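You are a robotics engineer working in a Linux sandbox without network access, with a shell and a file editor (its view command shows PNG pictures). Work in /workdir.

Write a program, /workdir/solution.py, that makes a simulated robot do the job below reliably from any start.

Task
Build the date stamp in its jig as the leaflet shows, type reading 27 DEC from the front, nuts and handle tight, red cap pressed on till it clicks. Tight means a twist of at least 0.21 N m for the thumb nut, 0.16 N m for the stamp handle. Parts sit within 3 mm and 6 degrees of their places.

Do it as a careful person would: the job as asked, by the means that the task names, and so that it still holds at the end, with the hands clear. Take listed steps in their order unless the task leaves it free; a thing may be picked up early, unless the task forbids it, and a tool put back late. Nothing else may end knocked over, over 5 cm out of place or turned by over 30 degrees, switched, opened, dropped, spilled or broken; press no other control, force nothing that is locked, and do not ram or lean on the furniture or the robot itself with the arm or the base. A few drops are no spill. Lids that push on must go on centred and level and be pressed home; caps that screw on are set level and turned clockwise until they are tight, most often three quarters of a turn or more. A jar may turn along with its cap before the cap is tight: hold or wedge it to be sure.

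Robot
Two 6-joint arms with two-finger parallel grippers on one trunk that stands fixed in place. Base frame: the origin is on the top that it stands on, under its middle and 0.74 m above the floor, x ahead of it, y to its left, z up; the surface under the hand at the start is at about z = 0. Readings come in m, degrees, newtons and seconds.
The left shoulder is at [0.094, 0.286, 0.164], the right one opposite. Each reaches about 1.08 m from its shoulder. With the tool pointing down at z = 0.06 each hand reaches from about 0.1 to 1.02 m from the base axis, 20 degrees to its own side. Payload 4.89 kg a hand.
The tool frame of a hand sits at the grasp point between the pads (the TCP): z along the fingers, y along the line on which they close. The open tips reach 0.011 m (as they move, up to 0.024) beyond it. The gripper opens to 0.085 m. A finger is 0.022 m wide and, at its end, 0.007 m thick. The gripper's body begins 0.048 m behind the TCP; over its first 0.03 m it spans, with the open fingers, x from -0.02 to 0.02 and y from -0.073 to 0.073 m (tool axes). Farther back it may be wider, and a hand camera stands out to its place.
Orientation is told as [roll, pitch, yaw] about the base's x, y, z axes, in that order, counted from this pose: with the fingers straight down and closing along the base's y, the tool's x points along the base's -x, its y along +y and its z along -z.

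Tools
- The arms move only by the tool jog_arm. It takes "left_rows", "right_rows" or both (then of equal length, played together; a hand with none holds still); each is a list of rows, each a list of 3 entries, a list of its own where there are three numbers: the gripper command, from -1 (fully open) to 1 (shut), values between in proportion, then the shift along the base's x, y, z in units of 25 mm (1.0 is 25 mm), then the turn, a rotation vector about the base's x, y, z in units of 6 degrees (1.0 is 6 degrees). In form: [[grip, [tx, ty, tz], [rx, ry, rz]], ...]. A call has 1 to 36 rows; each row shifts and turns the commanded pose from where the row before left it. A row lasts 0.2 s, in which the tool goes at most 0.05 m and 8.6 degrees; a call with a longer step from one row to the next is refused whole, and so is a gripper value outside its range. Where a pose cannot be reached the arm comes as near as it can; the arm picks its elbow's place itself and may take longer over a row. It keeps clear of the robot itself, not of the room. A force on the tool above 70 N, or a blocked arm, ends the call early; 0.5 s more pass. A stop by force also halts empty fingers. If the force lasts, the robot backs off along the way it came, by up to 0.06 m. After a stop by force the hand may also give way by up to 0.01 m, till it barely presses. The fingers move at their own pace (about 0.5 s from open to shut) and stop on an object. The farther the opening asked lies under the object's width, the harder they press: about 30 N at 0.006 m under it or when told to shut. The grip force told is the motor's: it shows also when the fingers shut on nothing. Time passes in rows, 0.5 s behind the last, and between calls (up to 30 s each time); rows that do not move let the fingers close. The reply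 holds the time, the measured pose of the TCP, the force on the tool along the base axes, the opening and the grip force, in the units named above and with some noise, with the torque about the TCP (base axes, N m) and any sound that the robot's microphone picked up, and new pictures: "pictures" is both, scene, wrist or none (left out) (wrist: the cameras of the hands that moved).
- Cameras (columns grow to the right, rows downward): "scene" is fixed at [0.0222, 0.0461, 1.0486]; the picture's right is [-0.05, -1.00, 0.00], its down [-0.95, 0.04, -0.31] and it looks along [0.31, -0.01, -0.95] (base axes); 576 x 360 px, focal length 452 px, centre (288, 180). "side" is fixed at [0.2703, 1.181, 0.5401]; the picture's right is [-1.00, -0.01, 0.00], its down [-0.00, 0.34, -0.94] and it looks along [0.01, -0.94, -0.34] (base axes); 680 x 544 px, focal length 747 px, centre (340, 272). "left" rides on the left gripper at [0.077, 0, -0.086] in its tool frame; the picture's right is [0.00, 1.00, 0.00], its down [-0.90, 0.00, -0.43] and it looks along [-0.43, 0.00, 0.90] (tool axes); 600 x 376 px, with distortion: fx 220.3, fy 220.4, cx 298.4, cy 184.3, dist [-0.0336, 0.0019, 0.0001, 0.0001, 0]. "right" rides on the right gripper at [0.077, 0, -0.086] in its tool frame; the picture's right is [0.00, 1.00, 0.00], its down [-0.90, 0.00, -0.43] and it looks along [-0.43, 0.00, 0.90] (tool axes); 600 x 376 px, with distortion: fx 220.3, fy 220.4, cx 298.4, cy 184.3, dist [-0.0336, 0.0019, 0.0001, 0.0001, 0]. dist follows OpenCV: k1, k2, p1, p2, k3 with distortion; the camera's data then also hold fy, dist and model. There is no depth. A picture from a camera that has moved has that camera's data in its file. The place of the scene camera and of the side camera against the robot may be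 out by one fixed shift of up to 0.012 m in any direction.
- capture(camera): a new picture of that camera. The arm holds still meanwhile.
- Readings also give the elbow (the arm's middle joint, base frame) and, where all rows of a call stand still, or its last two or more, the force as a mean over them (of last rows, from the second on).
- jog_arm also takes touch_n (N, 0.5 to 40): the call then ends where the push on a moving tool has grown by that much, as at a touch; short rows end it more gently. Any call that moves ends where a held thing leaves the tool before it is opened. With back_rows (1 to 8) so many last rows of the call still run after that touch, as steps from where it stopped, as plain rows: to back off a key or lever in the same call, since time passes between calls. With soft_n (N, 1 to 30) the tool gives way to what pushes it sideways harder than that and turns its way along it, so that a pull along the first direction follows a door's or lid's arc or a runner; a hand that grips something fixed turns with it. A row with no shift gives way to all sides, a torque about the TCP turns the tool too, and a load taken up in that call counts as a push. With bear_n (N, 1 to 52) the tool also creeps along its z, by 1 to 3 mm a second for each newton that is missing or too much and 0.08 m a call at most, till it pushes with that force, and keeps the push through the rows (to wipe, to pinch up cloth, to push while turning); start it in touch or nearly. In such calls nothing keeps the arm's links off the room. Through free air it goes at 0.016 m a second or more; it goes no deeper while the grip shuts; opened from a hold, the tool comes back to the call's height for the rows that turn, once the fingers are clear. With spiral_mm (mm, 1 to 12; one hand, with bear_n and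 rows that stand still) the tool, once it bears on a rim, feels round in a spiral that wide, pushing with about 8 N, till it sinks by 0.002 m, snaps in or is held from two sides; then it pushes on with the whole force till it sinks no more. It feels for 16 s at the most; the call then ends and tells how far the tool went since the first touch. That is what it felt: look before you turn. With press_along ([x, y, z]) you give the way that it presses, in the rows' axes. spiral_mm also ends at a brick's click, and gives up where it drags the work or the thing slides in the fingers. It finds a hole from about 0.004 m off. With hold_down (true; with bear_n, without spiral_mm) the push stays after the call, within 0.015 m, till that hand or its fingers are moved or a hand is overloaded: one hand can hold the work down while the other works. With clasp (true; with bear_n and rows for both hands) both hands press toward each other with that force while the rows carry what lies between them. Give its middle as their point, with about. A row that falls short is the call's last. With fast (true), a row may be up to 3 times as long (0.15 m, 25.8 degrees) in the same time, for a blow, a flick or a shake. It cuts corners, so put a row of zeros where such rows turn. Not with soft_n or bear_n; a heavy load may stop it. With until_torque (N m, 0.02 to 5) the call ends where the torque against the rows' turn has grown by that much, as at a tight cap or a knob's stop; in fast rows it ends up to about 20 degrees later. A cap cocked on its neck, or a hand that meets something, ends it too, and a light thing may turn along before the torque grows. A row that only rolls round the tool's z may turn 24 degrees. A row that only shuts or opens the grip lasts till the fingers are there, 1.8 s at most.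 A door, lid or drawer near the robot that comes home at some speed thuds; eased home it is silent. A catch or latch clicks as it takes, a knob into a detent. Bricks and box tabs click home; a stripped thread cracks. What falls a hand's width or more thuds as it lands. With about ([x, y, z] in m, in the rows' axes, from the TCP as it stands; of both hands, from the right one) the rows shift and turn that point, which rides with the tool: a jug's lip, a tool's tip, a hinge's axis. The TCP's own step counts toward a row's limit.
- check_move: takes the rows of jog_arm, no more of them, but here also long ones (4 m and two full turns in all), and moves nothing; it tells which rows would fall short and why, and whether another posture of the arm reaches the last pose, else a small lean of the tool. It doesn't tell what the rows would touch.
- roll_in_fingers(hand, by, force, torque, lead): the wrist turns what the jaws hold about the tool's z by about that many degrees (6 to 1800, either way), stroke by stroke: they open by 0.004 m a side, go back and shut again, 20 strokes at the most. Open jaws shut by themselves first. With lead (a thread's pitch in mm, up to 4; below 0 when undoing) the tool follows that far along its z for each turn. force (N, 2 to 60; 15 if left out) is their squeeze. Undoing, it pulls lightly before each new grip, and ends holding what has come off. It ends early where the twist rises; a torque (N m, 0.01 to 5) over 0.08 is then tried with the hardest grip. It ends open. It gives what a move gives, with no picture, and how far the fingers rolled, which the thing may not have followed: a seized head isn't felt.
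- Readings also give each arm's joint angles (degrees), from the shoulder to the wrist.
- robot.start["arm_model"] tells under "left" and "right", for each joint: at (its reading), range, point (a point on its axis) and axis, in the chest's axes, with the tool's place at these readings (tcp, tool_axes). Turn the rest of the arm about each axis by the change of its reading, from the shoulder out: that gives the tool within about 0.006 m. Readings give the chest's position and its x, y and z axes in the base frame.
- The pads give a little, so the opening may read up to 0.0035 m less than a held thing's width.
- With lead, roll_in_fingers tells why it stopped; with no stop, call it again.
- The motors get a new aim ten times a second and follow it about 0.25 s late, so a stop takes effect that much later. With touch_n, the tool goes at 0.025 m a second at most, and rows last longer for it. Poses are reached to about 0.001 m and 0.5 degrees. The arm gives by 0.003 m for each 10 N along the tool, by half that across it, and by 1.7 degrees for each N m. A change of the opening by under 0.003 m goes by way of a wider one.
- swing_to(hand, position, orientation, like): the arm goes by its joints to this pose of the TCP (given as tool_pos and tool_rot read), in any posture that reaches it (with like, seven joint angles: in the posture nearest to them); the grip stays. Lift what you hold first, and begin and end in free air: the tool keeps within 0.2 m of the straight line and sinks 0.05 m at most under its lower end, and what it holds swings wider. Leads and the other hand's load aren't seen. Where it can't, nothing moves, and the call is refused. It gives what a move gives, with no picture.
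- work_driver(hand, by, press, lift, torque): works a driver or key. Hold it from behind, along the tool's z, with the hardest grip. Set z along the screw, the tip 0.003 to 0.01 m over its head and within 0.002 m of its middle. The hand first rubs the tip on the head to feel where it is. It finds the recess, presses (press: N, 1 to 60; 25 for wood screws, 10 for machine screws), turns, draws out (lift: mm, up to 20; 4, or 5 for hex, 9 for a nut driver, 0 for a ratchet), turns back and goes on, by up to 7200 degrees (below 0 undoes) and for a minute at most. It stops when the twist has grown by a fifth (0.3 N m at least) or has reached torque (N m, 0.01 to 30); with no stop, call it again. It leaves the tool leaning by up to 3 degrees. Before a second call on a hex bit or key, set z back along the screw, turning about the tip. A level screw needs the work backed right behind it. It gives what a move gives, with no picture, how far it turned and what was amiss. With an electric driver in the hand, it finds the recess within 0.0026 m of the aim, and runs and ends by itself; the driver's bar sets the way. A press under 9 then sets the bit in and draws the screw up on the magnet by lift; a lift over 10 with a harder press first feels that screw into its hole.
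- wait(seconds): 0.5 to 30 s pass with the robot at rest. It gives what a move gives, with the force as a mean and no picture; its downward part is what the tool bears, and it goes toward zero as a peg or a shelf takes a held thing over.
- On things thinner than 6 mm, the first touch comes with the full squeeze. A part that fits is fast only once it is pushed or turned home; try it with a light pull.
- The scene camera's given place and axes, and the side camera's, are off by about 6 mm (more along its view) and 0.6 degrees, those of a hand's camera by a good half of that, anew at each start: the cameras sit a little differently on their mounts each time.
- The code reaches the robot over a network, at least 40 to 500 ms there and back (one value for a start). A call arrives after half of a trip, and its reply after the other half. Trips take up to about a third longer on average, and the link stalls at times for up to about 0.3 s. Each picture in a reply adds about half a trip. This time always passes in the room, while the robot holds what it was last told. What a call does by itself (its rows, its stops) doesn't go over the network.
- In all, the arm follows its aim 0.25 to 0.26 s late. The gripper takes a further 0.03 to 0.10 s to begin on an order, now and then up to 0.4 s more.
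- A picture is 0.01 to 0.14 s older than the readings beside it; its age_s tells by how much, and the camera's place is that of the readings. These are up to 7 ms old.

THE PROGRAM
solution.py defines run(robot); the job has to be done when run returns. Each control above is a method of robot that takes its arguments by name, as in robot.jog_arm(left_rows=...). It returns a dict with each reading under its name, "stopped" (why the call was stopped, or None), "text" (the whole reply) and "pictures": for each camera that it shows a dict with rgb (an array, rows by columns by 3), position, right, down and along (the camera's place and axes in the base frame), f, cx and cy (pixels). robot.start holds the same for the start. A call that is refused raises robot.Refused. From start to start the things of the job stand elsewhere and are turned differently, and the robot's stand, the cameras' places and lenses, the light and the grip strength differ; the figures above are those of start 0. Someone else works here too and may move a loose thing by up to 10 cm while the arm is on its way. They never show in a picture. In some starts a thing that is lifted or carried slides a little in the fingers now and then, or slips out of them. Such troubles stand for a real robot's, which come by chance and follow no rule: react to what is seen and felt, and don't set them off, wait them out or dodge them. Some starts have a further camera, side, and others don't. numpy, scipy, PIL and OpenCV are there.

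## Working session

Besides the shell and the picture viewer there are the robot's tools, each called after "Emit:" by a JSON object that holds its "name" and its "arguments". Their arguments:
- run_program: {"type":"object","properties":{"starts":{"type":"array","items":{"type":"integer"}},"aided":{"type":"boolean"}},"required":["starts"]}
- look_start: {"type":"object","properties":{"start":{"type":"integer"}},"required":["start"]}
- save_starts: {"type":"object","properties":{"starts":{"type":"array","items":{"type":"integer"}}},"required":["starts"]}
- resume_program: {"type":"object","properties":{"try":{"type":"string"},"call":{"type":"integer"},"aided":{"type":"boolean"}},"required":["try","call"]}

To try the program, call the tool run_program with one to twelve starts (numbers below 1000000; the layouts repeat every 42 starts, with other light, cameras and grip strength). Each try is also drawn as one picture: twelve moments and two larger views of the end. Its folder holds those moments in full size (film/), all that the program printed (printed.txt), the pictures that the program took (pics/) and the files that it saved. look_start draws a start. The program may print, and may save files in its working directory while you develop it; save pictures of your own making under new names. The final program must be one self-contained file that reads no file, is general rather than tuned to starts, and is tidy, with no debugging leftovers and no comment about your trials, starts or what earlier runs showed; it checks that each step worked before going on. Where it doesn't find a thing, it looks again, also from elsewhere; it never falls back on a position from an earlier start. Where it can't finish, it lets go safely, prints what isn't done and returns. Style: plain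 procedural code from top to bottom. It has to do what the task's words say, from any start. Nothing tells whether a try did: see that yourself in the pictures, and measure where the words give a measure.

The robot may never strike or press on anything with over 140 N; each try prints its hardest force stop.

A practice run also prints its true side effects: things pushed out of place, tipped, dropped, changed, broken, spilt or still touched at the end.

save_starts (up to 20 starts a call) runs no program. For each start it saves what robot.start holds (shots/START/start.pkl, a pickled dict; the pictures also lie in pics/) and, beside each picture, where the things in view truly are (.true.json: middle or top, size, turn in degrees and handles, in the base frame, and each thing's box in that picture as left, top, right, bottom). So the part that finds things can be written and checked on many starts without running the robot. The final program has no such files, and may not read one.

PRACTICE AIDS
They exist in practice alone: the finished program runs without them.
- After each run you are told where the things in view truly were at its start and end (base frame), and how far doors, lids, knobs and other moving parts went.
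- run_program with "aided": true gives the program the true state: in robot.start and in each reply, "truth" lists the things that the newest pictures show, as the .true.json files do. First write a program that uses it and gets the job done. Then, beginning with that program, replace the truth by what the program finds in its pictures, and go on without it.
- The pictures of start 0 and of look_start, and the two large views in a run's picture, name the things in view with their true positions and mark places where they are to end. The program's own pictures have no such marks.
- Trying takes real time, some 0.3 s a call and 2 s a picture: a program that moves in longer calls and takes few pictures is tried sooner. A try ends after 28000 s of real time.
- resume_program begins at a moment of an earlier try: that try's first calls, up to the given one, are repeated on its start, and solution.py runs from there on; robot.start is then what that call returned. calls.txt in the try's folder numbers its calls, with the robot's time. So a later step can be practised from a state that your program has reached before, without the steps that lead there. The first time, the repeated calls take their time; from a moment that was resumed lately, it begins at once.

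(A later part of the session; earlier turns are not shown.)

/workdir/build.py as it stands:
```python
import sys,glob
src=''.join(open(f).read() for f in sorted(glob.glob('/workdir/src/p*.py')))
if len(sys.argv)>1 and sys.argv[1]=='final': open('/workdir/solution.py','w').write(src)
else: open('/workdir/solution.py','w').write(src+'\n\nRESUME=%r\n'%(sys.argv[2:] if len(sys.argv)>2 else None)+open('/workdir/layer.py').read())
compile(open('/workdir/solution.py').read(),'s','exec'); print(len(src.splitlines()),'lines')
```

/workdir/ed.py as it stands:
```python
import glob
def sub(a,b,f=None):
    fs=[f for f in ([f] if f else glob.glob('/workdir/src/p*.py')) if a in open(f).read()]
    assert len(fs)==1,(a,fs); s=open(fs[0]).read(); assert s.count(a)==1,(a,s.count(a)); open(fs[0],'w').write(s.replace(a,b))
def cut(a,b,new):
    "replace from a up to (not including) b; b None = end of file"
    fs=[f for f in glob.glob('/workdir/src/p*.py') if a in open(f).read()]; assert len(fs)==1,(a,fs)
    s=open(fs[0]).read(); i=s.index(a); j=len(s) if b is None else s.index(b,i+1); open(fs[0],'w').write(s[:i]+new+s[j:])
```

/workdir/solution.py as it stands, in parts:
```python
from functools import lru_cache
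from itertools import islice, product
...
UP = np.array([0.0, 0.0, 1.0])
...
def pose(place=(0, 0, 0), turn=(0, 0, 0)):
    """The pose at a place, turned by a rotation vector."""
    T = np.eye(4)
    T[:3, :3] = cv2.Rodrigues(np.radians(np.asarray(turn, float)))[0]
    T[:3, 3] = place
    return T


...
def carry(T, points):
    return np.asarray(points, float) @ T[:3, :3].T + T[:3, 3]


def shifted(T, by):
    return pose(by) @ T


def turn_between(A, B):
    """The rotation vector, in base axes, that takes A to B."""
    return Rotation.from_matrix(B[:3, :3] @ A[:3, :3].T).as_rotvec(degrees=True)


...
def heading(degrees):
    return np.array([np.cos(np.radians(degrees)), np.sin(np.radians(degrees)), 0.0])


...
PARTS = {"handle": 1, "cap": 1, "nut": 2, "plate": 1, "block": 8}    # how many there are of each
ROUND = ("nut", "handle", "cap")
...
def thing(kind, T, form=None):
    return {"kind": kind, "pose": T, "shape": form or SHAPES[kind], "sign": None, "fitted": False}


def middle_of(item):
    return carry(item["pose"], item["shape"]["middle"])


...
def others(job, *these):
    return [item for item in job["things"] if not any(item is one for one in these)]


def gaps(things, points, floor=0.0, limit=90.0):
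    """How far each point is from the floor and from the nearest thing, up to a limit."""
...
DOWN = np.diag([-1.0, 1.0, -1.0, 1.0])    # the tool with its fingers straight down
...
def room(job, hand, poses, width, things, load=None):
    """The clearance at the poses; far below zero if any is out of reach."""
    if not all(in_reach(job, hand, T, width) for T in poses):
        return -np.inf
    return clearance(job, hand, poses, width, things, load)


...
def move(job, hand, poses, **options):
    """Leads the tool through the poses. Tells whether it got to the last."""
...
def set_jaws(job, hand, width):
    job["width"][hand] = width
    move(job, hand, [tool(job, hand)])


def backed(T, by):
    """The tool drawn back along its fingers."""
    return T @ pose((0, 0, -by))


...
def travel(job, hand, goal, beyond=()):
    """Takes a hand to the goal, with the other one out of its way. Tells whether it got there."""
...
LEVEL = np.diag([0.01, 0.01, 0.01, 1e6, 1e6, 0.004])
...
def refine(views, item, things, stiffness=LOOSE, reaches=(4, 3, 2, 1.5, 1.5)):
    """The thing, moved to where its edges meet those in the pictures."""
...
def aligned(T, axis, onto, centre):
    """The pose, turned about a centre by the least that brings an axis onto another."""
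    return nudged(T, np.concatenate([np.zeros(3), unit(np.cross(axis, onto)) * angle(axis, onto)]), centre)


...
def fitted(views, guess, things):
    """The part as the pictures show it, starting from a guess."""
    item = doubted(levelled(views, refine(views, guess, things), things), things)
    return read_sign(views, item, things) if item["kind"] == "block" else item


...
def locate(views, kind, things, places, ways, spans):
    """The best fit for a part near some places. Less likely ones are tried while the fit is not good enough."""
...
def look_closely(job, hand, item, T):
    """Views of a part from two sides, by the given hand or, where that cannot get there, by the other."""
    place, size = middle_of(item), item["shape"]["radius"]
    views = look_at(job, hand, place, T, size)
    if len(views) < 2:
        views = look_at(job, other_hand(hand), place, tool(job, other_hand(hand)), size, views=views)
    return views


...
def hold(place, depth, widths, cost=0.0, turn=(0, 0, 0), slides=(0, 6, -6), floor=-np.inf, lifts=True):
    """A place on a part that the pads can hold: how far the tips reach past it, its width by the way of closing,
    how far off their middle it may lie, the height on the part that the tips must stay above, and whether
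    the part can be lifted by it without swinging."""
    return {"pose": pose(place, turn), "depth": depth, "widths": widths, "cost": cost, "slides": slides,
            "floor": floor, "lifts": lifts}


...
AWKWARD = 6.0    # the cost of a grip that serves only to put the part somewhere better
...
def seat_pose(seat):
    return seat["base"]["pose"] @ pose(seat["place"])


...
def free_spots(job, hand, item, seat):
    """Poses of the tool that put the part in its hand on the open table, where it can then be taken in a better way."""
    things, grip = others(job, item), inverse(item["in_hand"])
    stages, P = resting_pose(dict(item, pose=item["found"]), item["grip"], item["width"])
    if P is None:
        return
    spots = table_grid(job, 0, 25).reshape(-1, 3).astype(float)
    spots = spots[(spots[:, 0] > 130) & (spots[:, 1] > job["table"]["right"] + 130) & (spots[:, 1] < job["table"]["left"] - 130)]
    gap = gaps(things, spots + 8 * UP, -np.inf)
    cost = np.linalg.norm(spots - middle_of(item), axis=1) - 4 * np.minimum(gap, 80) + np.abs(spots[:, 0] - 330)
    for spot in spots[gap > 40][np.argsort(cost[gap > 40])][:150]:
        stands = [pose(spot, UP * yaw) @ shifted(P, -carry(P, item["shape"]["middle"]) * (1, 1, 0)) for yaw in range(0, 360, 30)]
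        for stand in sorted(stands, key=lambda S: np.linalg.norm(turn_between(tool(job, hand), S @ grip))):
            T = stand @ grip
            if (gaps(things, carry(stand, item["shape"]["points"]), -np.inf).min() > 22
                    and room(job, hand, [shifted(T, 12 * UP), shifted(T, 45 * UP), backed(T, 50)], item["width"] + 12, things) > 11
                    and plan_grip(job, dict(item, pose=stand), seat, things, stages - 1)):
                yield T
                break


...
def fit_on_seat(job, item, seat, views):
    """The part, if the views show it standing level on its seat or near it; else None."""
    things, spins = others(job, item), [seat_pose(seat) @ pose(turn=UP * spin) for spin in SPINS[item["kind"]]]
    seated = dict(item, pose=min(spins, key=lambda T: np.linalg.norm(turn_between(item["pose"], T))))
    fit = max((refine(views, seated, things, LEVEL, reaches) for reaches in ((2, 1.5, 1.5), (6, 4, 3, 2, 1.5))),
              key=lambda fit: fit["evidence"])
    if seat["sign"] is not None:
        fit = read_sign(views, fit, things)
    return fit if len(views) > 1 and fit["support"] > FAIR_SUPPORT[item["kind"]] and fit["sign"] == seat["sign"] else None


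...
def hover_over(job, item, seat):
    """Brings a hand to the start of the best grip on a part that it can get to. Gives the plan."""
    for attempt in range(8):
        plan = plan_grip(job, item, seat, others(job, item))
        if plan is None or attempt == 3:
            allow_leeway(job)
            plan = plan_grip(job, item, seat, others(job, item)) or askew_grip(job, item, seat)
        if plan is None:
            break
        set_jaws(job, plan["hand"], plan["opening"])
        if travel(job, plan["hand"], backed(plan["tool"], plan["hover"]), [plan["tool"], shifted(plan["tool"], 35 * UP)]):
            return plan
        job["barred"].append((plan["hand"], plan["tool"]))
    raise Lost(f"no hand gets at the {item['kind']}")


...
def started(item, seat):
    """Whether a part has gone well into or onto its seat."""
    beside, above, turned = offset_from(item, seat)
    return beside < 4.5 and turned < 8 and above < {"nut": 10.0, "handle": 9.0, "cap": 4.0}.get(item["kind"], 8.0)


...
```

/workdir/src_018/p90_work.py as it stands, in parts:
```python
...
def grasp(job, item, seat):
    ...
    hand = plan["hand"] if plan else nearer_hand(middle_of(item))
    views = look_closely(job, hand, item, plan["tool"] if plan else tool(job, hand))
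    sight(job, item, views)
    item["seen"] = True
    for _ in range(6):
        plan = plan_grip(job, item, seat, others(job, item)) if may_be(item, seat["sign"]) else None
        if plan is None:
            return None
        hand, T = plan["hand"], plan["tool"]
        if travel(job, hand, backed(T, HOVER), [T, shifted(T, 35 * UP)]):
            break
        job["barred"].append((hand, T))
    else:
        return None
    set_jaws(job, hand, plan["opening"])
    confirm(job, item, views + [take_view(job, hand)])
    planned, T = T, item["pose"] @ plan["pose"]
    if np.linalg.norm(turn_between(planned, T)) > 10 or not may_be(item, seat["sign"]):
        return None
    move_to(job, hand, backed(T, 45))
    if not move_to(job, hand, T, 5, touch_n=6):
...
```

Emit:
{"name": "run_program", "arguments": {"starts": [305,306,307,309,310,311,312,313], "aided": true}}

```text
start 305: the program ran to its end; ended at 1191 s after 657 calls; force stops 0; side effects: none; picture: runs/046_start305/film.png
truly, at the start (base frame, m): type block letter c middle [0.286, 0.278, 0.026], turned -74.0 degrees; type block seven middle [0.215, 0.081, 0.02], turned -176.0 degrees; type block letter e middle [0.318, 0.168, 0.026], turned -74.0 degrees; type block two middle [0.424, 0.043, 0.02], turned -168.0 degrees; type block letter d middle [0.365, 0.221, 0.026], turned -74.0 degrees; stamp top plate middle [0.435, -0.259, 0.011], turned 74.0 degrees; thumb nut middle [0.28, -0.197, 0.016], turned -90.0 degrees; thumb nut middle [0.28, -0.255, 0.016], turned -90.0 degrees; stamp handle middle [0.28, -0.315, 0.045], turned -90.0 degrees; red handle cap middle [0.201, -0.469, 0.008], turned 119.0 degrees; date stamp leaflet middle [0.592, -0.292, 0.133], turned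 -91.0 degrees; green staff t-shirt middle [0.557, 0.143, 0.044]; stamp parts board middle [0.31, -0.285, 0.011], turned -90.0 degrees; type block letter n middle [0.355, 0.257, 0.026], turned -74.0 degrees; stamp frame middle [0.31, -0.005, 0.048], turned -90.0 degrees; blue stamp jig middle [0.31, -0.005, 0.014], turned -90.0 degrees
truly, at the end (base frame, m): type block letter c middle [0.311, -0.058, 0.034], turned -90.0 degrees; type block seven middle [0.31, 0.024, 0.034], turned -90.0 degrees; type block letter e middle [0.311, -0.033, 0.034], turned -90.0 degrees; type block two middle [0.31, 0.048, 0.034], turned -90.0 degrees; type block letter d middle [0.311, -0.01, 0.034], turned -90.0 degrees; stamp top plate middle [0.311, -0.005, 0.064], turned 90.0 degrees; thumb nut middle [0.31, 0.077, 0.069], turned 19.0 degrees; thumb nut middle [0.311, -0.087, 0.069], turned 31.0 degrees; stamp handle middle [0.311, -0.005, 0.099], turned 130.0 degrees; red handle cap middle [0.311, -0.005, 0.136], turned -57.0 degrees; date stamp leaflet middle [0.592, -0.292, 0.133], turned -91.0 degrees; type block letter n middle [0.355, 0.257, 0.026], turned -74.0 degrees; stamp parts board middle [0.31, -0.285, 0.011], turned -90.0 degrees; type case middle [0.332, 0.231, 0.013], turned -74.0 degrees; type block one middle [0.308, 0.205, 0.026], turned -74.0 degrees; type block five middle [0.376, 0.184, 0.026], turned -74.0 degrees
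type block 2: fitted
type block 7: fitted
type block D: fitted
type block E: fitted
type block C: fitted
top plate: fitted
left thumb nut: fitted
right thumb nut: fitted
handle: fitted
red cap: fitted

start 306: the program ran to its end; ended at 981 s after 654 calls; force stops 0; side effects: none; picture: runs/046_start306/film.png
truly, at the start (base frame, m): type block letter c middle [0.236, 0.308, 0.026], turned -77.0 degrees; type block seven middle [0.354, 0.066, 0.02], turned 21.0 degrees; type block letter e middle [0.261, 0.197, 0.026], turned -77.0 degrees; type block two middle [0.351, 0.11, 0.02], turned 89.0 degrees; type block letter d middle [0.311, 0.247, 0.026], turned -77.0 degrees; stamp top plate middle [0.336, -0.225, 0.017], turned -54.0 degrees; thumb nut middle [0.213, -0.204, 0.016], turned -145.0 degrees; thumb nut middle [0.23, -0.255, 0.016], turned -90.0 degrees; stamp handle middle [0.23, -0.315, 0.045], turned -90.0 degrees; red handle cap middle [0.23, -0.373, 0.016], turned -90.0 degrees; date stamp leaflet middle [0.531, -0.284, 0.133], turned -93.0 degrees; green staff t-shirt middle [0.507, 0.143, 0.044]; stamp parts board middle [0.26, -0.285, 0.011], turned -90.0 degrees; stamp frame middle [0.26, -0.005, 0.048], turned -90.0 degrees; blue stamp jig middle [0.26, -0.005, 0.014], turned -90.0 degrees
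truly, at the end (base frame, m): type block letter c middle [0.26, -0.058, 0.034], turned -90.0 degrees; type block seven middle [0.26, 0.024, 0.034], turned -90.0 degrees; type block letter e middle [0.26, -0.034, 0.034], turned -90.0 degrees; type block two middle [0.259, 0.048, 0.034], turned -90.0 degrees; type block letter d middle [0.26, -0.011, 0.034], turned -90.0 degrees; stamp top plate middle [0.26, -0.005, 0.064], turned 90.0 degrees; thumb nut middle [0.259, 0.076, 0.069], turned 20.0 degrees; thumb nut middle [0.259, -0.088, 0.069], turned -150.0 degrees; stamp handle middle [0.26, -0.005, 0.099], turned 51.0 degrees; red handle cap middle [0.26, -0.005, 0.136], turned -75.0 degrees; date stamp leaflet middle [0.531, -0.284, 0.133], turned -93.0 degrees; type block letter n middle [0.303, 0.284, 0.026], turned -77.0 degrees; stamp parts board middle [0.26, -0.285, 0.011], turned -90.0 degrees; type case middle [0.278, 0.259, 0.013], turned -77.0 degrees; type block five middle [0.319, 0.21, 0.026], turned -77.0 degrees; type block one middle [0.253, 0.234, 0.026], turned -77.0 degrees
type block 2: fitted
type block 7: fitted
type block D: fitted
type block E: fitted
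type block C: fitted
top plate: fitted
left thumb nut: fitted
right thumb nut: fitted
handle: fitted
red cap: fitted

start 307: the program ran to its end; ended at 1095 s after 767 calls; force stops 0; side effects: none; picture: runs/046_start307/film.png
truly, at the start (base frame, m): type block letter c middle [0.265, 0.27, 0.026], turned -67.0 degrees; type block seven middle [0.44, 0.099, 0.02], turned 53.0 degrees; type block letter e middle [0.31, 0.165, 0.026], turned -67.0 degrees; type block two middle [0.407, 0.007, 0.02], turned 103.0 degrees; type block letter d middle [0.35, 0.224, 0.026], turned -67.0 degrees; stamp top plate middle [0.422, -0.333, 0.011], turned -80.0 degrees; thumb nut middle [0.28, -0.247, 0.016], turned -90.0 degrees; thumb nut middle [0.284, -0.314, 0.016], turned 119.0 degrees; stamp handle middle [0.28, -0.365, 0.045], turned -90.0 degrees; red handle cap middle [0.316, -0.506, 0.008], turned -114.0 degrees; date stamp leaflet middle [0.604, -0.278, 0.133], turned -89.0 degrees; green staff t-shirt middle [0.557, 0.093, 0.044]; type block five middle [0.365, 0.189, 0.026], turned -67.0 degrees; type block letter n middle [0.335, 0.259, 0.026], turned -67.0 degrees; type block one middle [0.295, 0.2, 0.026], turned -67.0 degrees; type case middle [0.315, 0.23, 0.013], turned -67.0 degrees
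truly, at the end (base frame, m): type block letter c middle [0.31, -0.108, 0.034], turned -90.0 degrees; type block seven middle [0.31, -0.025, 0.034], turned -90.0 degrees; type block letter e middle [0.31, -0.083, 0.034], turned -89.0 degrees; type block two middle [0.31, -0.002, 0.034], turned -90.0 degrees; type block letter d middle [0.31, -0.059, 0.034], turned -90.0 degrees; stamp top plate middle [0.309, -0.054, 0.064], turned 90.0 degrees; thumb nut middle [0.309, 0.027, 0.069], turned 50.0 degrees; thumb nut middle [0.31, -0.137, 0.069], turned -122.0 degrees; stamp handle middle [0.309, -0.054, 0.099], turned 73.0 degrees; red handle cap middle [0.309, -0.054, 0.136], turned -53.0 degrees; date stamp leaflet middle [0.604, -0.278, 0.133], turned -89.0 degrees; type block letter n middle [0.336, 0.259, 0.026], turned -67.0 degrees; stamp parts board middle [0.31, -0.335, 0.011], turned -90.0 degrees; type case middle [0.316, 0.23, 0.013], turned -67.0 degrees; type block five middle [0.366, 0.189, 0.026], turned -67.0 degrees; type block one middle [0.296, 0.201, 0.026], turned -67.0 degrees
type block 2: fitted
type block 7: fitted
type block D: fitted
type block E: fitted
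type block C: fitted
top plate: fitted
left thumb nut: fitted
right thumb nut: the nut slipped out of the fingers; looking again
right thumb nut: fitted
handle: fitted
red cap: fitted

start 309: the program ran to its end; ended at 1159 s after 631 calls; force stops 0; side effects: none; picture: runs/046_start309/film.png
truly, at the start (base frame, m): type block letter c middle [0.28, 0.347, 0.026], turned -90.0 degrees; type block seven middle [0.41, 0.042, 0.02], turned -18.0 degrees; type block letter e middle [0.28, 0.233, 0.026], turned -90.0 degrees; type block two middle [0.437, 0.398, 0.02], turned -5.0 degrees; type block letter d middle [0.34, 0.271, 0.026], turned -90.0 degrees; stamp top plate middle [0.401, -0.147, 0.022], turned -154.0 degrees; thumb nut middle [0.268, -0.123, 0.016], turned 134.0 degrees; thumb nut middle [0.26, -0.205, 0.016], turned -165.0 degrees; stamp handle middle [0.28, -0.265, 0.045], turned -90.0 degrees; red handle cap middle [0.28, -0.323, 0.016], turned -90.0 degrees; date stamp leaflet middle [0.605, -0.225, 0.133], turned -90.0 degrees; green staff t-shirt middle [0.557, 0.193, 0.044]; type block letter n middle [0.34, 0.309, 0.026], turned -90.0 degrees; type block five middle [0.34, 0.233, 0.026], turned -90.0 degrees; stamp frame middle [0.31, 0.045, 0.048], turned -90.0 degrees; type case middle [0.31, 0.29, 0.013], turned -90.0 degrees
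truly, at the end (base frame, m): type block letter c middle [0.311, -0.009, 0.034], turned -90.0 degrees; type block seven middle [0.31, 0.074, 0.034], turned -90.0 degrees; type block letter e middle [0.31, 0.015, 0.034], turned -89.0 degrees; type block two middle [0.309, 0.098, 0.034], turned -90.0 degrees; type block letter d middle [0.31, 0.04, 0.034], turned -89.0 degrees; stamp top plate middle [0.31, 0.045, 0.064], turned -89.0 degrees; thumb nut middle [0.31, 0.126, 0.069], turned -117.0 degrees; thumb nut middle [0.31, -0.037, 0.069], turned -103.0 degrees; stamp handle middle [0.31, 0.045, 0.099], turned 139.0 degrees; red handle cap middle [0.31, 0.045, 0.136], turned -32.0 degrees; type block letter n middle [0.34, 0.309, 0.026], turned -90.0 degrees; type case middle [0.31, 0.29, 0.013], turned -90.0 degrees; type block one middle [0.28, 0.271, 0.026], turned -90.0 degrees; date stamp leaflet middle [0.605, -0.225, 0.133], turned -90.0 degrees; type block five middle [0.34, 0.233, 0.026], turned -90.0 degrees; stamp parts board middle [0.31, -0.235, 0.011], turned -90.0 degrees
type block 2: fitted
type block 7: fitted
type block D: fitted
type block E: fitted
type block C: fitted
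top plate: fitted
left thumb nut: fitted
right thumb nut: fitted
handle: fitted
red cap: fitted

start 310: the program ran to its end; ended at 986 s after 668 calls; force stops 0; side effects: none; picture: runs/046_start310/film.png
truly, at the start (base frame, m): type block letter c middle [0.28, 0.247, 0.026], turned -90.0 degrees; type block seven middle [0.379, 0.217, 0.02], turned -18.0 degrees; type block letter e middle [0.28, 0.133, 0.026], turned -90.0 degrees; type block two middle [0.236, 0.061, 0.02], turned -128.0 degrees; type block letter d middle [0.34, 0.171, 0.026], turned -90.0 degrees; stamp top plate middle [0.429, -0.375, 0.011], turned -71.0 degrees; thumb nut middle [0.275, -0.241, 0.016], turned -89.0 degrees; thumb nut middle [0.289, -0.293, 0.016], turned -118.0 degrees; stamp handle middle [0.277, -0.359, 0.045], turned -89.0 degrees; red handle cap middle [0.277, -0.417, 0.016], turned -89.0 degrees; green staff t-shirt middle [0.557, 0.093, 0.044]; type block letter n middle [0.34, 0.209, 0.026], turned -90.0 degrees; type block five middle [0.34, 0.133, 0.026], turned -90.0 degrees; date stamp leaflet middle [0.598, -0.32, 0.133], turned -90.0 degrees; type case middle [0.31, 0.19, 0.013], turned -90.0 degrees; type block one middle [0.28, 0.171, 0.026], turned -90.0 degrees
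truly, at the end (base frame, m): type block letter c middle [0.31, -0.108, 0.034], turned -90.0 degrees; type block seven middle [0.31, -0.026, 0.034], turned -90.0 degrees; type block letter e middle [0.31, -0.084, 0.034], turned -90.0 degrees; type block two middle [0.309, -0.002, 0.034], turned -90.0 degrees; type block letter d middle [0.31, -0.06, 0.034], turned -90.0 degrees; stamp top plate middle [0.31, -0.055, 0.064], turned 90.0 degrees; thumb nut middle [0.31, 0.027, 0.069], turned 24.0 degrees; thumb nut middle [0.31, -0.137, 0.069], turned -49.0 degrees; stamp handle middle [0.31, -0.055, 0.099], turned 89.0 degrees; red handle cap middle [0.31, -0.055, 0.136], turned -52.0 degrees; date stamp leaflet middle [0.598, -0.32, 0.133], turned -90.0 degrees; stamp parts board middle [0.306, -0.329, 0.011], turned -89.0 degrees; type block letter n middle [0.339, 0.209, 0.026], turned -90.0 degrees; type case middle [0.309, 0.19, 0.013], turned -90.0 degrees; type block one middle [0.28, 0.171, 0.026], turned -90.0 degrees; type block five middle [0.34, 0.133, 0.026], turned -90.0 degrees
type block 2: fitted
type block 7: fitted
type block D: fitted
type block E: fitted
type block C: fitted
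top plate: the plate slipped out of the fingers; looking again
top plate: fitted
left thumb nut: fitted
right thumb nut: fitted
handle: fitted
red cap: fitted

start 311: the program ran to its end; ended at 1141 s after 654 calls; force stops 0; side effects: none; picture: runs/046_start311/film.png
truly, at the start (base frame, m): type block letter c middle [0.28, 0.297, 0.026], turned -90.0 degrees; type block seven middle [0.156, 0.193, 0.02], turned -7.0 degrees; type block letter e middle [0.28, 0.183, 0.026], turned -90.0 degrees; type block two middle [0.433, 0.264, 0.02], turned 166.0 degrees; type block letter d middle [0.34, 0.221, 0.026], turned -90.0 degrees; stamp top plate middle [0.424, -0.237, 0.015], turned -53.0 degrees; thumb nut middle [0.263, -0.208, 0.016], turned -40.0 degrees; thumb nut middle [0.28, -0.255, 0.016], turned -90.0 degrees; stamp handle middle [0.28, -0.315, 0.045], turned -90.0 degrees; red handle cap middle [0.28, -0.373, 0.016], turned -90.0 degrees; date stamp leaflet middle [0.605, -0.275, 0.133], turned -90.0 degrees; green staff t-shirt middle [0.557, 0.143, 0.044]; type block letter n middle [0.34, 0.259, 0.026], turned -90.0 degrees; type block five middle [0.34, 0.183, 0.026], turned -90.0 degrees; type case middle [0.31, 0.24, 0.013], turned -90.0 degrees; type block one middle [0.28, 0.221, 0.026], turned -90.0 degrees
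truly, at the end (base frame, m): type block letter c middle [0.31, -0.058, 0.034], turned -89.0 degrees; type block seven middle [0.31, 0.024, 0.034], turned -90.0 degrees; type block letter e middle [0.31, -0.034, 0.034], turned -90.0 degrees; type block two middle [0.31, 0.048, 0.034], turned -90.0 degrees; type block letter d middle [0.31, -0.01, 0.034], turned -90.0 degrees; stamp top plate middle [0.31, -0.004, 0.064], turned 90.0 degrees; thumb nut middle [0.31, 0.077, 0.069], turned 30.0 degrees; thumb nut middle [0.31, -0.087, 0.069], turned 52.0 degrees; stamp handle middle [0.31, -0.004, 0.099], turned 107.0 degrees; red handle cap middle [0.31, -0.004, 0.136], turned -35.0 degrees; date stamp leaflet middle [0.605, -0.275, 0.133], turned -90.0 degrees; type block letter n middle [0.34, 0.259, 0.026], turned -90.0 degrees; stamp parts board middle [0.31, -0.285, 0.011], turned -90.0 degrees; type case middle [0.31, 0.24, 0.013], turned -90.0 degrees; type block one middle [0.28, 0.221, 0.026], turned -90.0 degrees; type block five middle [0.34, 0.183, 0.026], turned -90.0 degrees
type block 2: fitted
type block 7: fitted
type block D: fitted
type block E: fitted
type block C: fitted
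top plate: fitted
left thumb nut: fitted
right thumb nut: the nut slipped out of the fingers; looking again
right thumb nut: fitted
handle: fitted
red cap: fitted

start 312: the program ran to its end; ended at 1057 s after 585 calls; force stops 0; side effects: none; picture: runs/046_start312/film.png
truly, at the start (base frame, m): type block letter c middle [0.33, 0.297, 0.026], turned -90.0 degrees; type block seven middle [0.242, 0.17, 0.02], turned -157.0 degrees; type block letter e middle [0.33, 0.183, 0.026], turned -90.0 degrees; type block two middle [0.264, 0.279, 0.02], turned 169.0 degrees; type block letter d middle [0.39, 0.221, 0.026], turned -90.0 degrees; stamp top plate middle [0.447, -0.314, 0.011], turned -77.0 degrees; thumb nut middle [0.32, -0.194, 0.016], turned -88.0 degrees; thumb nut middle [0.338, -0.242, 0.016], turned -34.0 degrees; stamp handle middle [0.325, -0.312, 0.045], turned -88.0 degrees; red handle cap middle [0.327, -0.37, 0.016], turned -88.0 degrees; date stamp leaflet middle [0.613, -0.25, 0.133], turned -95.0 degrees; type block letter n middle [0.39, 0.259, 0.026], turned -90.0 degrees; stamp frame middle [0.36, -0.005, 0.048], turned -90.0 degrees; green staff t-shirt middle [0.607, 0.143, 0.044]; type block five middle [0.39, 0.183, 0.026], turned -90.0 degrees; stamp parts board middle [0.354, -0.281, 0.011], turned -88.0 degrees
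truly, at the end (base frame, m): type block letter c middle [0.36, -0.059, 0.034], turned -90.0 degrees; type block seven middle [0.36, 0.023, 0.034], turned -90.0 degrees; type block letter e middle [0.36, -0.035, 0.034], turned -90.0 degrees; type block two middle [0.36, 0.047, 0.034], turned -90.0 degrees; type block letter d middle [0.36, -0.011, 0.034], turned -90.0 degrees; stamp top plate middle [0.36, -0.006, 0.064], turned 90.0 degrees; thumb nut middle [0.36, 0.076, 0.069], turned 52.0 degrees; thumb nut middle [0.36, -0.088, 0.069], turned -139.0 degrees; stamp handle middle [0.36, -0.006, 0.099], turned 136.0 degrees; red handle cap middle [0.36, -0.006, 0.136], turned -25.0 degrees; type block letter n middle [0.39, 0.259, 0.026], turned -90.0 degrees; stamp parts board middle [0.354, -0.281, 0.011], turned -88.0 degrees; date stamp leaflet middle [0.613, -0.25, 0.133], turned -95.0 degrees; type block one middle [0.33, 0.221, 0.026], turned -90.0 degrees; type case middle [0.36, 0.24, 0.013], turned -90.0 degrees; type block five middle [0.39, 0.183, 0.026], turned -90.0 degrees
type block 2: fitted
type block 7: fitted
type block D: fitted
type block E: fitted
type block C: fitted
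top plate: fitted
left thumb nut: fitted
right thumb nut: fitted
handle: fitted
red cap: fitted

start 313: the program ran to its end; ended at 993 s after 647 calls; force stops 0; side effects: none; picture: runs/046_start313/film.png
truly, at the start (base frame, m): type block letter c middle [0.351, 0.334, 0.026], turned -94.0 degrees; type block seven middle [0.252, 0.287, 0.02], turned 124.0 degrees; type block letter e middle [0.343, 0.22, 0.026], turned -94.0 degrees; type block two middle [0.385, 0.384, 0.02], turned 39.0 degrees; type block letter d middle [0.406, 0.254, 0.026], turned -94.0 degrees; stamp top plate middle [0.458, -0.222, 0.015], turned -107.0 degrees; thumb nut middle [0.33, -0.143, 0.016], turned -91.0 degrees; thumb nut middle [0.329, -0.201, 0.016], turned -91.0 degrees; stamp handle middle [0.334, -0.299, 0.045], turned -49.0 degrees; red handle cap middle [0.323, -0.365, 0.008], turned -102.0 degrees; green staff t-shirt middle [0.607, 0.193, 0.044]; type block letter n middle [0.408, 0.292, 0.026], turned -94.0 degrees; date stamp leaflet middle [0.627, -0.299, 0.133], turned -89.0 degrees; type block five middle [0.403, 0.216, 0.026], turned -94.0 degrees; type case middle [0.377, 0.275, 0.013], turned -94.0 degrees; type block one middle [0.346, 0.258, 0.026], turned -94.0 degrees
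truly, at the end (base frame, m): type block letter c middle [0.36, -0.008, 0.034], turned -90.0 degrees; type block seven middle [0.36, 0.074, 0.034], turned -89.0 degrees; type block letter e middle [0.36, 0.016, 0.034], turned -90.0 degrees; type block two middle [0.359, 0.098, 0.034], turned -90.0 degrees; type block letter d middle [0.36, 0.04, 0.034], turned -89.0 degrees; stamp top plate middle [0.36, 0.045, 0.064], turned -90.0 degrees; thumb nut middle [0.36, 0.127, 0.069], turned 25.0 degrees; thumb nut middle [0.36, -0.037, 0.069], turned 11.0 degrees; stamp handle middle [0.36, 0.045, 0.099], turned 153.0 degrees; red handle cap middle [0.36, 0.045, 0.136], turned -111.0 degrees; type block letter n middle [0.408, 0.292, 0.026], turned -94.0 degrees; type block one middle [0.346, 0.258, 0.026], turned -94.0 degrees; date stamp leaflet middle [0.627, -0.299, 0.133], turned -89.0 degrees; type case middle [0.377, 0.275, 0.013], turned -94.0 degrees; stamp parts board middle [0.358, -0.231, 0.011], turned -91.0 degrees; type block five middle [0.403, 0.216, 0.026], turned -94.0 degrees
type block 2: fitted
type block 7: fitted
type block D: fitted
type block E: fitted
type block C: fitted
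top plate: fitted
left thumb nut: fitted
right thumb nut: fitted
handle: fitted
red cap: fitted
```

```bash
cd /workdir; grep -l "crack" runs/0*/log.txt | head; grep -h "heard" runs/04[456]*/log.txt | sed 's/.*heard //; s/ F \[.*//' | sort | uniq -c; python3 build.py final; awk '{ if (length($0)>120) n++; if (length($0)>m) m=length($0)} END {print n, m}' solution.py; awk 'length($0)>120 {print NR": "$0}' solution.py
```

```text
    535 None
     21 snap
      2 thud
1945 lines
31 132
184: CORES = {"block": (0, 0, 28), "plate": (0, 0, 10.5), "nut": (0, 0, 9.5), "handle": (0, 0, 53), "cap": (0, 0, 7.5)}    # their bulk
327:     if arm["offset"] < 145 or abs(arm["pan"]) > 160 or not 15 < arm["bend"] < 156 + leeway / 4 or abs(arm["roll"]) > 168:
335:     if any(np.linalg.norm(chain[2] - 25 * UP - carry(item["pose"], (0, 0, 72.6))) < 70 for item in all_of(job, "handle")):
442:         if np.hypot(*miss[:2]) < within and abs(miss[2]) < 2 and np.linalg.norm(turn_between(here, goal)) < within + 0.2:
544:     job["things"] = [dict(thing("foot", pose(shoulder * (1, 1, 0))), fitted=True) for shoulder in job["shoulder"].values()]
806:     shifts = np.stack(np.meshgrid(*[np.linspace(-s, s, 2 * int(np.ceil(s / 2.6)) + 1) for s in spans]), -1).reshape(-1, 3)
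809:               np.clip(1.6 * view["focal"][0] / np.linalg.norm(camera(view)[:3, 3] - place), 1.3, 2.5)) for view in views]
841:         pull[:len(hands)] = [[*-job["mount"][hand][:3, 3], *turn_between(job["mount"][hand], np.eye(4))] for hand in hands]
981:     level = refine(views, dict(item, pose=aligned(item["pose"], axis, UP, middle_of(item))), things, LEVEL, (4, 3, 2, 1.5))
1007:             fits += [fitted(views, turned_over(fit), things) for fit in fits[-2:] if kind == "nut" and abs(fit["pose"][2, 2]) < 0.6]
1026:         outside = np.maximum(np.abs(cells @ heading(yaw)[:2]) - wide / 2, np.abs(cells @ heading(yaw + 90)[:2]) - deep / 2)
1140:         one_side, other_side, ends, inside = (cv2.filter2D(image, -1, np.float32(mask / mask.sum())) for image, mask in (
1151:     return [pose(turn=UP * (yaw + more)) @ pose(turn=(0, pitch, 0)) for more in (-2, 0, 2) for pitch in range(-20, 21, 4)]
1157:     tones = [sample(view["tone"], spots[in_view(view, spots)])[:, 0] for view in views for spots in [project(view, face)]]
1176:     return [item for item in things if item["kind"] in PARTS and not (item["fitted"] and item["kind"] == STUD_OF.get(kind))]
1235:     leaning = [[pose(turn=lean * heading(way)) @ turn for turn in upright for way in range(0, 360, 45)] for lean in (25, 42)]
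1319:         fits = [fitted(views, item, things), locate(views, kind, things, [carry(item["pose"], CORES[kind])], ways, (7, 7, 7))]
1346:     fits = [refine(views, dict(item, pose=shifted(item["pose"], slide * T[:3, 2])), others(job, item), sliding, (3, 2, 1.5))
1374:                    hold((0, 0, 30), 6, {spin + skew: width for spin, width in ((0, 29.4), (90, 27), (180, 29.4), (270, 27))
1383: SPINS = {"block": (0,), "plate": (0, 180), "nut": range(0, 360, 24), "handle": range(0, 360, 24), "cap": range(0, 360, 24)}
1404:             tips = part["pose"] @ pose(turn=UP * spin) @ pose(turn=(0, lean, 0)) @ DOWN @ pose((slide, 0, share * part["depth"]))
1408:             found.append({"pose": backed(tips, tip_reach(width)), "width": width, "plain": plain, "lifts": part["lifts"],
1440:     hover = next((back for back in (65, 45, 30) if room(job, hand, [backed(T, back)], IDLE_WIDTH, things) > FREE_AIR / 2 + 1), 0)
1449:     return any(hand == barred and np.allclose(T[:3, :3], B[:3, :3], atol=0.15) and np.allclose(T[:3, 3], B[:3, 3], atol=8)
1500:     spots = spots[(spots[:, 0] > 130) & (spots[:, 1] > job["table"]["right"] + 130) & (spots[:, 1] < job["table"]["left"] - 130)]
1504:         stands = [pose(spot, UP * yaw) @ shifted(P, -carry(P, item["shape"]["middle"]) * (1, 1, 0)) for yaw in range(0, 360, 30)]
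1508:                     and room(job, hand, [shifted(T, 12 * UP), shifted(T, 45 * UP), backed(T, 50)], item["width"] + 12, things) > 11
1576:     return fit if len(views) > 1 and fit["support"] > FAIR_SUPPORT[item["kind"]] and fit["sign"] == seat["sign"] else None
1611:         if travel(job, plan["hand"], backed(plan["tool"], plan["hover"]), [plan["tool"], shifted(plan["tool"], 35 * UP)]):
1772:         move(job, hand, [lowered @ pose(turn=UP * turn) for turn in np.linspace(forth, -back, (forth + back) // 22 + 2)])
1846:     return min(loose, key=lambda item: (not started(item, seat), item.get("attempts", 0) // 3, -round(item["pose"][2, 2], 1),
```

```bash
cd /workdir; cp solution.py /tmp/before.py; cat > e1.py <<'E'
from ed import *
def wrap(line_start, at, indent):
    "break the line that begins so, in front of `at`"
    import glob
    for f in glob.glob('/workdir/src/p*.py'):
        L=open(f).read().split('\n')
        ks=[k for k,l in enumerate(L) if l.strip().startswith(line_start) and len(l)>120]
        if ks:
            l=L[ks[0]]; i=l.rindex(at)
            L[ks[0]]=l[:i].rstrip()+'\n'+' '*(l.index(indent)+len(indent) if isinstance(indent,str) else indent)+l[i:]
            open(f,'w').write('\n'.join(L)); return
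    raise SystemExit('not found '+line_start)
sub('''CORES = {"block": (0, 0, 28), "plate": (0, 0, 10.5), "nut": (0, 0, 9.5), "handle": (0, 0, 53), "cap": (0, 0, 7.5)}    # their bulk''',
'''# Where the bulk of each part is.
CORES = {"block": (0, 0, 28), "plate": (0, 0, 10.5), "nut": (0, 0, 9.5), "handle": (0, 0, 53), "cap": (0, 0, 7.5)}''')
sub('''    if arm["offset"] < 145 or abs(arm["pan"]) > 160 or not 15 < arm["bend"] < 156 + leeway / 4 or abs(arm["roll"]) > 168:''',
'''    if (arm["offset"] < 145 or abs(arm["pan"]) > 160 or not 15 < arm["bend"] < 156 + leeway / 4
            or abs(arm["roll"]) > 168):''')
wrap('if any(np.linalg.norm(chain[2]','for item in','if any(')
sub('''        if np.hypot(*miss[:2]) < within and abs(miss[2]) < 2 and np.linalg.norm(turn_between(here, goal)) < within + 0.2:''',
'''        if (np.hypot(*miss[:2]) < within and abs(miss[2]) < 2
                and np.linalg.norm(turn_between(here, goal)) < within + 0.2):''')
wrap('job["things"] = [dict(thing("foot"','for shoulder','] = [')
sub('''    shifts = np.stack(np.meshgrid(*[np.linspace(-s, s, 2 * int(np.ceil(s / 2.6)) + 1) for s in spans]), -1).reshape(-1, 3)''',
'''    ticks = [np.linspace(-s, s, 2 * int(np.ceil(s / 2.6)) + 1) for s in spans]
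    shifts = np.stack(np.meshgrid(*ticks), -1).reshape(-1, 3)''')
wrap('np.clip(1.6 * view["focal"]','for view in',13)
wrap('pull[:len(hands)]','for hand in','] = [')
sub('''    level = refine(views, dict(item, pose=aligned(item["pose"], axis, UP, middle_of(item))), things, LEVEL, (4, 3, 2, 1.5))''',
'''    square = dict(item, pose=aligned(item["pose"], axis, UP, middle_of(item)))
    level = refine(views, square, things, LEVEL, (4, 3, 2, 1.5))''')
wrap('fits += [fitted(views, turned_over','if kind ==','+= [')
wrap('outside = np.maximum(np.abs(cells','np.abs(cells @ heading(yaw + 90)','np.maximum(')
sub('''        one_side, other_side, ends, inside = (cv2.filter2D(image, -1, np.float32(mask / mask.sum())) for image, mask in (
            (lengthwise, np.exp(-((v - 14) / 2.5) ** 2) * (abs(u) < 92)),
            (lengthwise, np.exp(-((v + 14) / 2.5) ** 2) * (abs(u) < 92)),
            (crosswise, np.exp(-((abs(u) - 95) / 3) ** 2) * (abs(v) < 13)), (steel, (abs(u) < 92) & (abs(v) < 12))))
''','''        masks = ((lengthwise, np.exp(-((v - 14) / 2.5) ** 2) * (abs(u) < 92)),
                 (lengthwise, np.exp(-((v + 14) / 2.5) ** 2) * (abs(u) < 92)),
                 (crosswise, np.exp(-((abs(u) - 95) / 3) ** 2) * (abs(v) < 13)), (steel, (abs(u) < 92) & (abs(v) < 12)))
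        one_side, other_side, ends, inside = (cv2.filter2D(image, -1, np.float32(mask / mask.sum()))
                                              for image, mask in masks)
''')
wrap('return [pose(turn=UP * (yaw + more))','for more in','return [')
wrap('tones = [sample','for view in','= [')
wrap('return [item for item in things if item["kind"] in PARTS','if item["kind"] in PARTS','return [')
wrap('leaning = [[','for lean in','= [')
wrap('fits = [fitted(views, item, things), locate','locate(','= [')
sub('''    fits = [refine(views, dict(item, pose=shifted(item["pose"], slide * T[:3, 2])), others(job, item), sliding, (3, 2, 1.5))
            for slide in range(-6, 13, 3)]''','''    guesses = [dict(item, pose=shifted(item["pose"], slide * T[:3, 2])) for slide in range(-6, 13, 3)]
    fits = [refine(views, guess, others(job, item), sliding, (3, 2, 1.5)) for guess in guesses]''')
sub('''                   hold((0, 0, 30), 6, {spin + skew: width for spin, width in ((0, 29.4), (90, 27), (180, 29.4), (270, 27))
                                        for skew in (20, -20)}, 2 * AWKWARD)],''','''                   hold((0, 0, 30), 6, {spin + skew: 27 if spin % 180 else 29.4
                                        for spin in (0, 90, 180, 270) for skew in (20, -20)}, 2 * AWKWARD)],''')
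sub('''SPINS = {"block": (0,), "plate": (0, 180), "nut": range(0, 360, 24), "handle": range(0, 360, 24), "cap": range(0, 360, 24)}''',
'''SPINS = {"block": (0,), "plate": (0, 180)} | dict.fromkeys(ROUND, range(0, 360, 24))''')
sub('''            tips = part["pose"] @ pose(turn=UP * spin) @ pose(turn=(0, lean, 0)) @ DOWN @ pose((slide, 0, share * part["depth"]))''',
'''            turned = part["pose"] @ pose(turn=UP * spin) @ pose(turn=(0, lean, 0)) @ DOWN
            tips = turned @ pose((slide, 0, share * part["depth"]))''')
wrap('found.append({"pose": backed','"lifts": part','append({')
wrap('hover = next(','if room(','next((')
wrap('return any(hand == barred','and np.allclose(T[:3, 3]','any(')
sub('''and np.allclose(T[:3, 3], B[:3, 3], atol=8)
               for barred''','''and np.allclose(T[:3, 3], B[:3, 3], atol=8) for barred''')
sub('''    spots = spots[(spots[:, 0] > 130) & (spots[:, 1] > job["table"]["right"] + 130) & (spots[:, 1] < job["table"]["left"] - 130)]''',
'''    x, y, _ = spots.T
    spots = spots[(x > 130) & (y > job["table"]["right"] + 130) & (y < job["table"]["left"] - 130)]''')
wrap('stands = [pose(spot','for yaw in','= [')
sub('''            if (gaps(things, carry(stand, item["shape"]["points"]), -np.inf).min() > 22
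                    and room(job, hand, [shifted(T, 12 * UP), shifted(T, 45 * UP), backed(T, 50)], item["width"] + 12, things) > 11''',
'''            way = [shifted(T, 12 * UP), shifted(T, 45 * UP), backed(T, 50)]
            if (gaps(things, carry(stand, item["shape"]["points"]), -np.inf).min() > 22
                    and room(job, hand, way, item["width"] + 12, things) > 11''')
sub('''    return fit if len(views) > 1 and fit["support"]''','''    return fit if fit["support"]''')
sub('''    things, spins = others(job, item), [seat_pose''','''    if len(views) < 2:
        return None
    things, spins = others(job, item), [seat_pose''')
sub('''        set_jaws(job, plan["hand"], plan["opening"])
        if travel(job, plan["hand"], backed(plan["tool"], plan["hover"]), [plan["tool"], shifted(plan["tool"], 35 * UP)]):
            return plan
        job["barred"].append((plan["hand"], plan["tool"]))''','''        hand, T = plan["hand"], plan["tool"]
        set_jaws(job, hand, plan["opening"])
        if travel(job, hand, backed(T, plan["hover"]), [T, shifted(T, 35 * UP)]):
            return plan
        job["barred"].append((hand, T))''')
sub('''        move(job, hand, [lowered @ pose(turn=UP * turn) for turn in np.linspace(forth, -back, (forth + back) // 22 + 2)])''',
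'''        turns = np.linspace(forth, -back, (forth + back) // 22 + 2)
        move(job, hand, [lowered @ pose(turn=UP * turn) for turn in turns])''')
sub('''    return min(loose, key=lambda item: (not started(item, seat), item.get("attempts", 0) // 3, -round(item["pose"][2, 2], 1),
                                        np.linalg.norm(middle_of(item) - seat_pose(seat)[:3, 3])), default=None)''',
'''    return min(loose, default=None, key=lambda item: (
        not started(item, seat), item.get("attempts", 0) // 3, -round(item["pose"][2, 2], 1),
        np.linalg.norm(middle_of(item) - seat_pose(seat)[:3, 3])))''')
sub('''from functools import lru_cache''','''"""Builds the date stamp in its jig: type 27 DEC, top plate, thumb nuts, handle and red cap, in that order.

The hands' cameras survey the table, and models of the things are fitted to the edges in the pictures. Each part is
then looked at from close by, gripped, put down and gripped anew if it lies badly, lowered onto its seat by touch,
screwed or pressed home, and looked at again. A part that has slipped or been moved is searched for and taken again.
"""
from functools import lru_cache''')
E
python3 e1.py; python3 build.py final; awk 'length($0)>120 {print NR": "$0}' solution.py; python3 - <<'E'
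import ast
a={getattr(n,'name',None) or ast.dump(n.targets[0]) if not isinstance(n,(ast.Import,ast.ImportFrom,ast.Expr)) else 'x':ast.dump(n) for n in ast.parse(open('/tmp/before.py').read()).body}
b={getattr(n,'name',None) or ast.dump(n.targets[0]) if not isinstance(n,(ast.Import,ast.ImportFrom,ast.Expr)) else 'x':ast.dump(n) for n in ast.parse(open('/workdir/solution.py').read()).body}
print([k for k in b if a.get(k)!=b[k]])
E
diff /tmp/before.py solution.py | grep "^>" | head -100
```

```text
1979 lines
['scan', 'levelled', 'best_strip', 'check_load', "Name(id='HOLDS', ctx=Store())", "Name(id='SPINS', ctx=Store())", 'grips', 'free_spots', 'fit_on_seat', 'hover_over', 'run_down', 'choose']
> """Builds the date stamp in its jig: type 27 DEC, top plate, thumb nuts, handle and red cap, in that order.
> 
> The hands' cameras survey the table, and models of the things are fitted to the edges in the pictures. Each part is
> then looked at from close by, gripped, put down and gripped anew if it lies badly, lowered onto its seat by touch,
> screwed or pressed home, and looked at again. A part that has slipped or been moved is searched for and taken again.
> """
> # Where the bulk of each part is.
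> CORES = {"block": (0, 0, 28), "plate": (0, 0, 10.5), "nut": (0, 0, 9.5), "handle": (0, 0, 53), "cap": (0, 0, 7.5)}
>     if (arm["offset"] < 145 or abs(arm["pan"]) > 160 or not 15 < arm["bend"] < 156 + leeway / 4
>             or abs(arm["roll"]) > 168):
>     if any(np.linalg.norm(chain[2] - 25 * UP - carry(item["pose"], (0, 0, 72.6))) < 70
>            for item in all_of(job, "handle")):
>         if (np.hypot(*miss[:2]) < within and abs(miss[2]) < 2
>                 and np.linalg.norm(turn_between(here, goal)) < within + 0.2):
>     job["things"] = [dict(thing("foot", pose(shoulder * (1, 1, 0))), fitted=True)
>                      for shoulder in job["shoulder"].values()]
>     ticks = [np.linspace(-s, s, 2 * int(np.ceil(s / 2.6)) + 1) for s in spans]
>     shifts = np.stack(np.meshgrid(*ticks), -1).reshape(-1, 3)
>               np.clip(1.6 * view["focal"][0] / np.linalg.norm(camera(view)[:3, 3] - place), 1.3, 2.5))
>              for view in views]
>         pull[:len(hands)] = [[*-job["mount"][hand][:3, 3], *turn_between(job["mount"][hand], np.eye(4))]
>                              for hand in hands]
>     square = dict(item, pose=aligned(item["pose"], axis, UP, middle_of(item)))
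>     level = refine(views, square, things, LEVEL, (4, 3, 2, 1.5))
>             fits += [fitted(views, turned_over(fit), things) for fit in fits[-2:]
>                      if kind == "nut" and abs(fit["pose"][2, 2]) < 0.6]
>         outside = np.maximum(np.abs(cells @ heading(yaw)[:2]) - wide / 2,
>                              np.abs(cells @ heading(yaw + 90)[:2]) - deep / 2)
>         masks = ((lengthwise, np.exp(-((v - 14) / 2.5) ** 2) * (abs(u) < 92)),
>                  (lengthwise, np.exp(-((v + 14) / 2.5) ** 2) * (abs(u) < 92)),
>                  (crosswise, np.exp(-((abs(u) - 95) / 3) ** 2) * (abs(v) < 13)), (steel, (abs(u) < 92) & (abs(v) < 12)))
>         one_side, other_side, ends, inside = (cv2.filter2D(image, -1, np.float32(mask / mask.sum()))
>                                               for image, mask in masks)
>     return [pose(turn=UP * (yaw + more)) @ pose(turn=(0, pitch, 0))
>             for more in (-2, 0, 2) for pitch in range(-20, 21, 4)]
>     tones = [sample(view["tone"], spots[in_view(view, spots)])[:, 0]
>              for view in views for spots in [project(view, face)]]
>     return [item for item in things
>             if item["kind"] in PARTS and not (item["fitted"] and item["kind"] == STUD_OF.get(kind))]
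>     leaning = [[pose(turn=lean * heading(way)) @ turn for turn in upright for way in range(0, 360, 45)]
>                for lean in (25, 42)]
>         fits = [fitted(views, item, things),
>                 locate(views, kind, things, [carry(item["pose"], CORES[kind])], ways, (7, 7, 7))]
>     guesses = [dict(item, pose=shifted(item["pose"], slide * T[:3, 2])) for slide in range(-6, 13, 3)]
>     fits = [refine(views, guess, others(job, item), sliding, (3, 2, 1.5)) for guess in guesses]
>                    hold((0, 0, 30), 6, {spin + skew: 27 if spin % 180 else 29.4
>                                         for spin in (0, 90, 180, 270) for skew in (20, -20)}, 2 * AWKWARD)],
> SPINS = {"block": (0,), "plate": (0, 180)} | dict.fromkeys(ROUND, range(0, 360, 24))
>             turned = part["pose"] @ pose(turn=UP * spin) @ pose(turn=(0, lean, 0)) @ DOWN
>             tips = turned @ pose((slide, 0, share * part["depth"]))
>             found.append({"pose": backed(tips, tip_reach(width)), "width": width, "plain": plain,
>                           "lifts": part["lifts"],
>     hover = next((back for back in (65, 45, 30)
>                   if room(job, hand, [backed(T, back)], IDLE_WIDTH, things) > FREE_AIR / 2 + 1), 0)
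>     return any(hand == barred and np.allclose(T[:3, :3], B[:3, :3], atol=0.15)
>                and np.allclose(T[:3, 3], B[:3, 3], atol=8) for barred, B in job["barred"])
>     x, y, _ = spots.T
>     spots = spots[(x > 130) & (y > job["table"]["right"] + 130) & (y < job["table"]["left"] - 130)]
>         stands = [pose(spot, UP * yaw) @ shifted(P, -carry(P, item["shape"]["middle"]) * (1, 1, 0))
>                   for yaw in range(0, 360, 30)]
>             way = [shifted(T, 12 * UP), shifted(T, 45 * UP), backed(T, 50)]
>                     and room(job, hand, way, item["width"] + 12, things) > 11
>     if len(views) < 2:
>         return None
>     return fit if fit["support"] > FAIR_SUPPORT[item["kind"]] and fit["sign"] == seat["sign"] else None
>         hand, T = plan["hand"], plan["tool"]
>         set_jaws(job, hand, plan["opening"])
>         if travel(job, hand, backed(T, plan["hover"]), [T, shifted(T, 35 * UP)]):
>         job["barred"].append((hand, T))
>         turns = np.linspace(forth, -back, (forth + back) // 22 + 2)
>         move(job, hand, [lowered @ pose(turn=UP * turn) for turn in turns])
>     return min(loose, default=None, key=lambda item: (
>         not started(item, seat), item.get("attempts", 0) // 3, -round(item["pose"][2, 2], 1),
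>         np.linalg.norm(middle_of(item) - seat_pose(seat)[:3, 3])))
```

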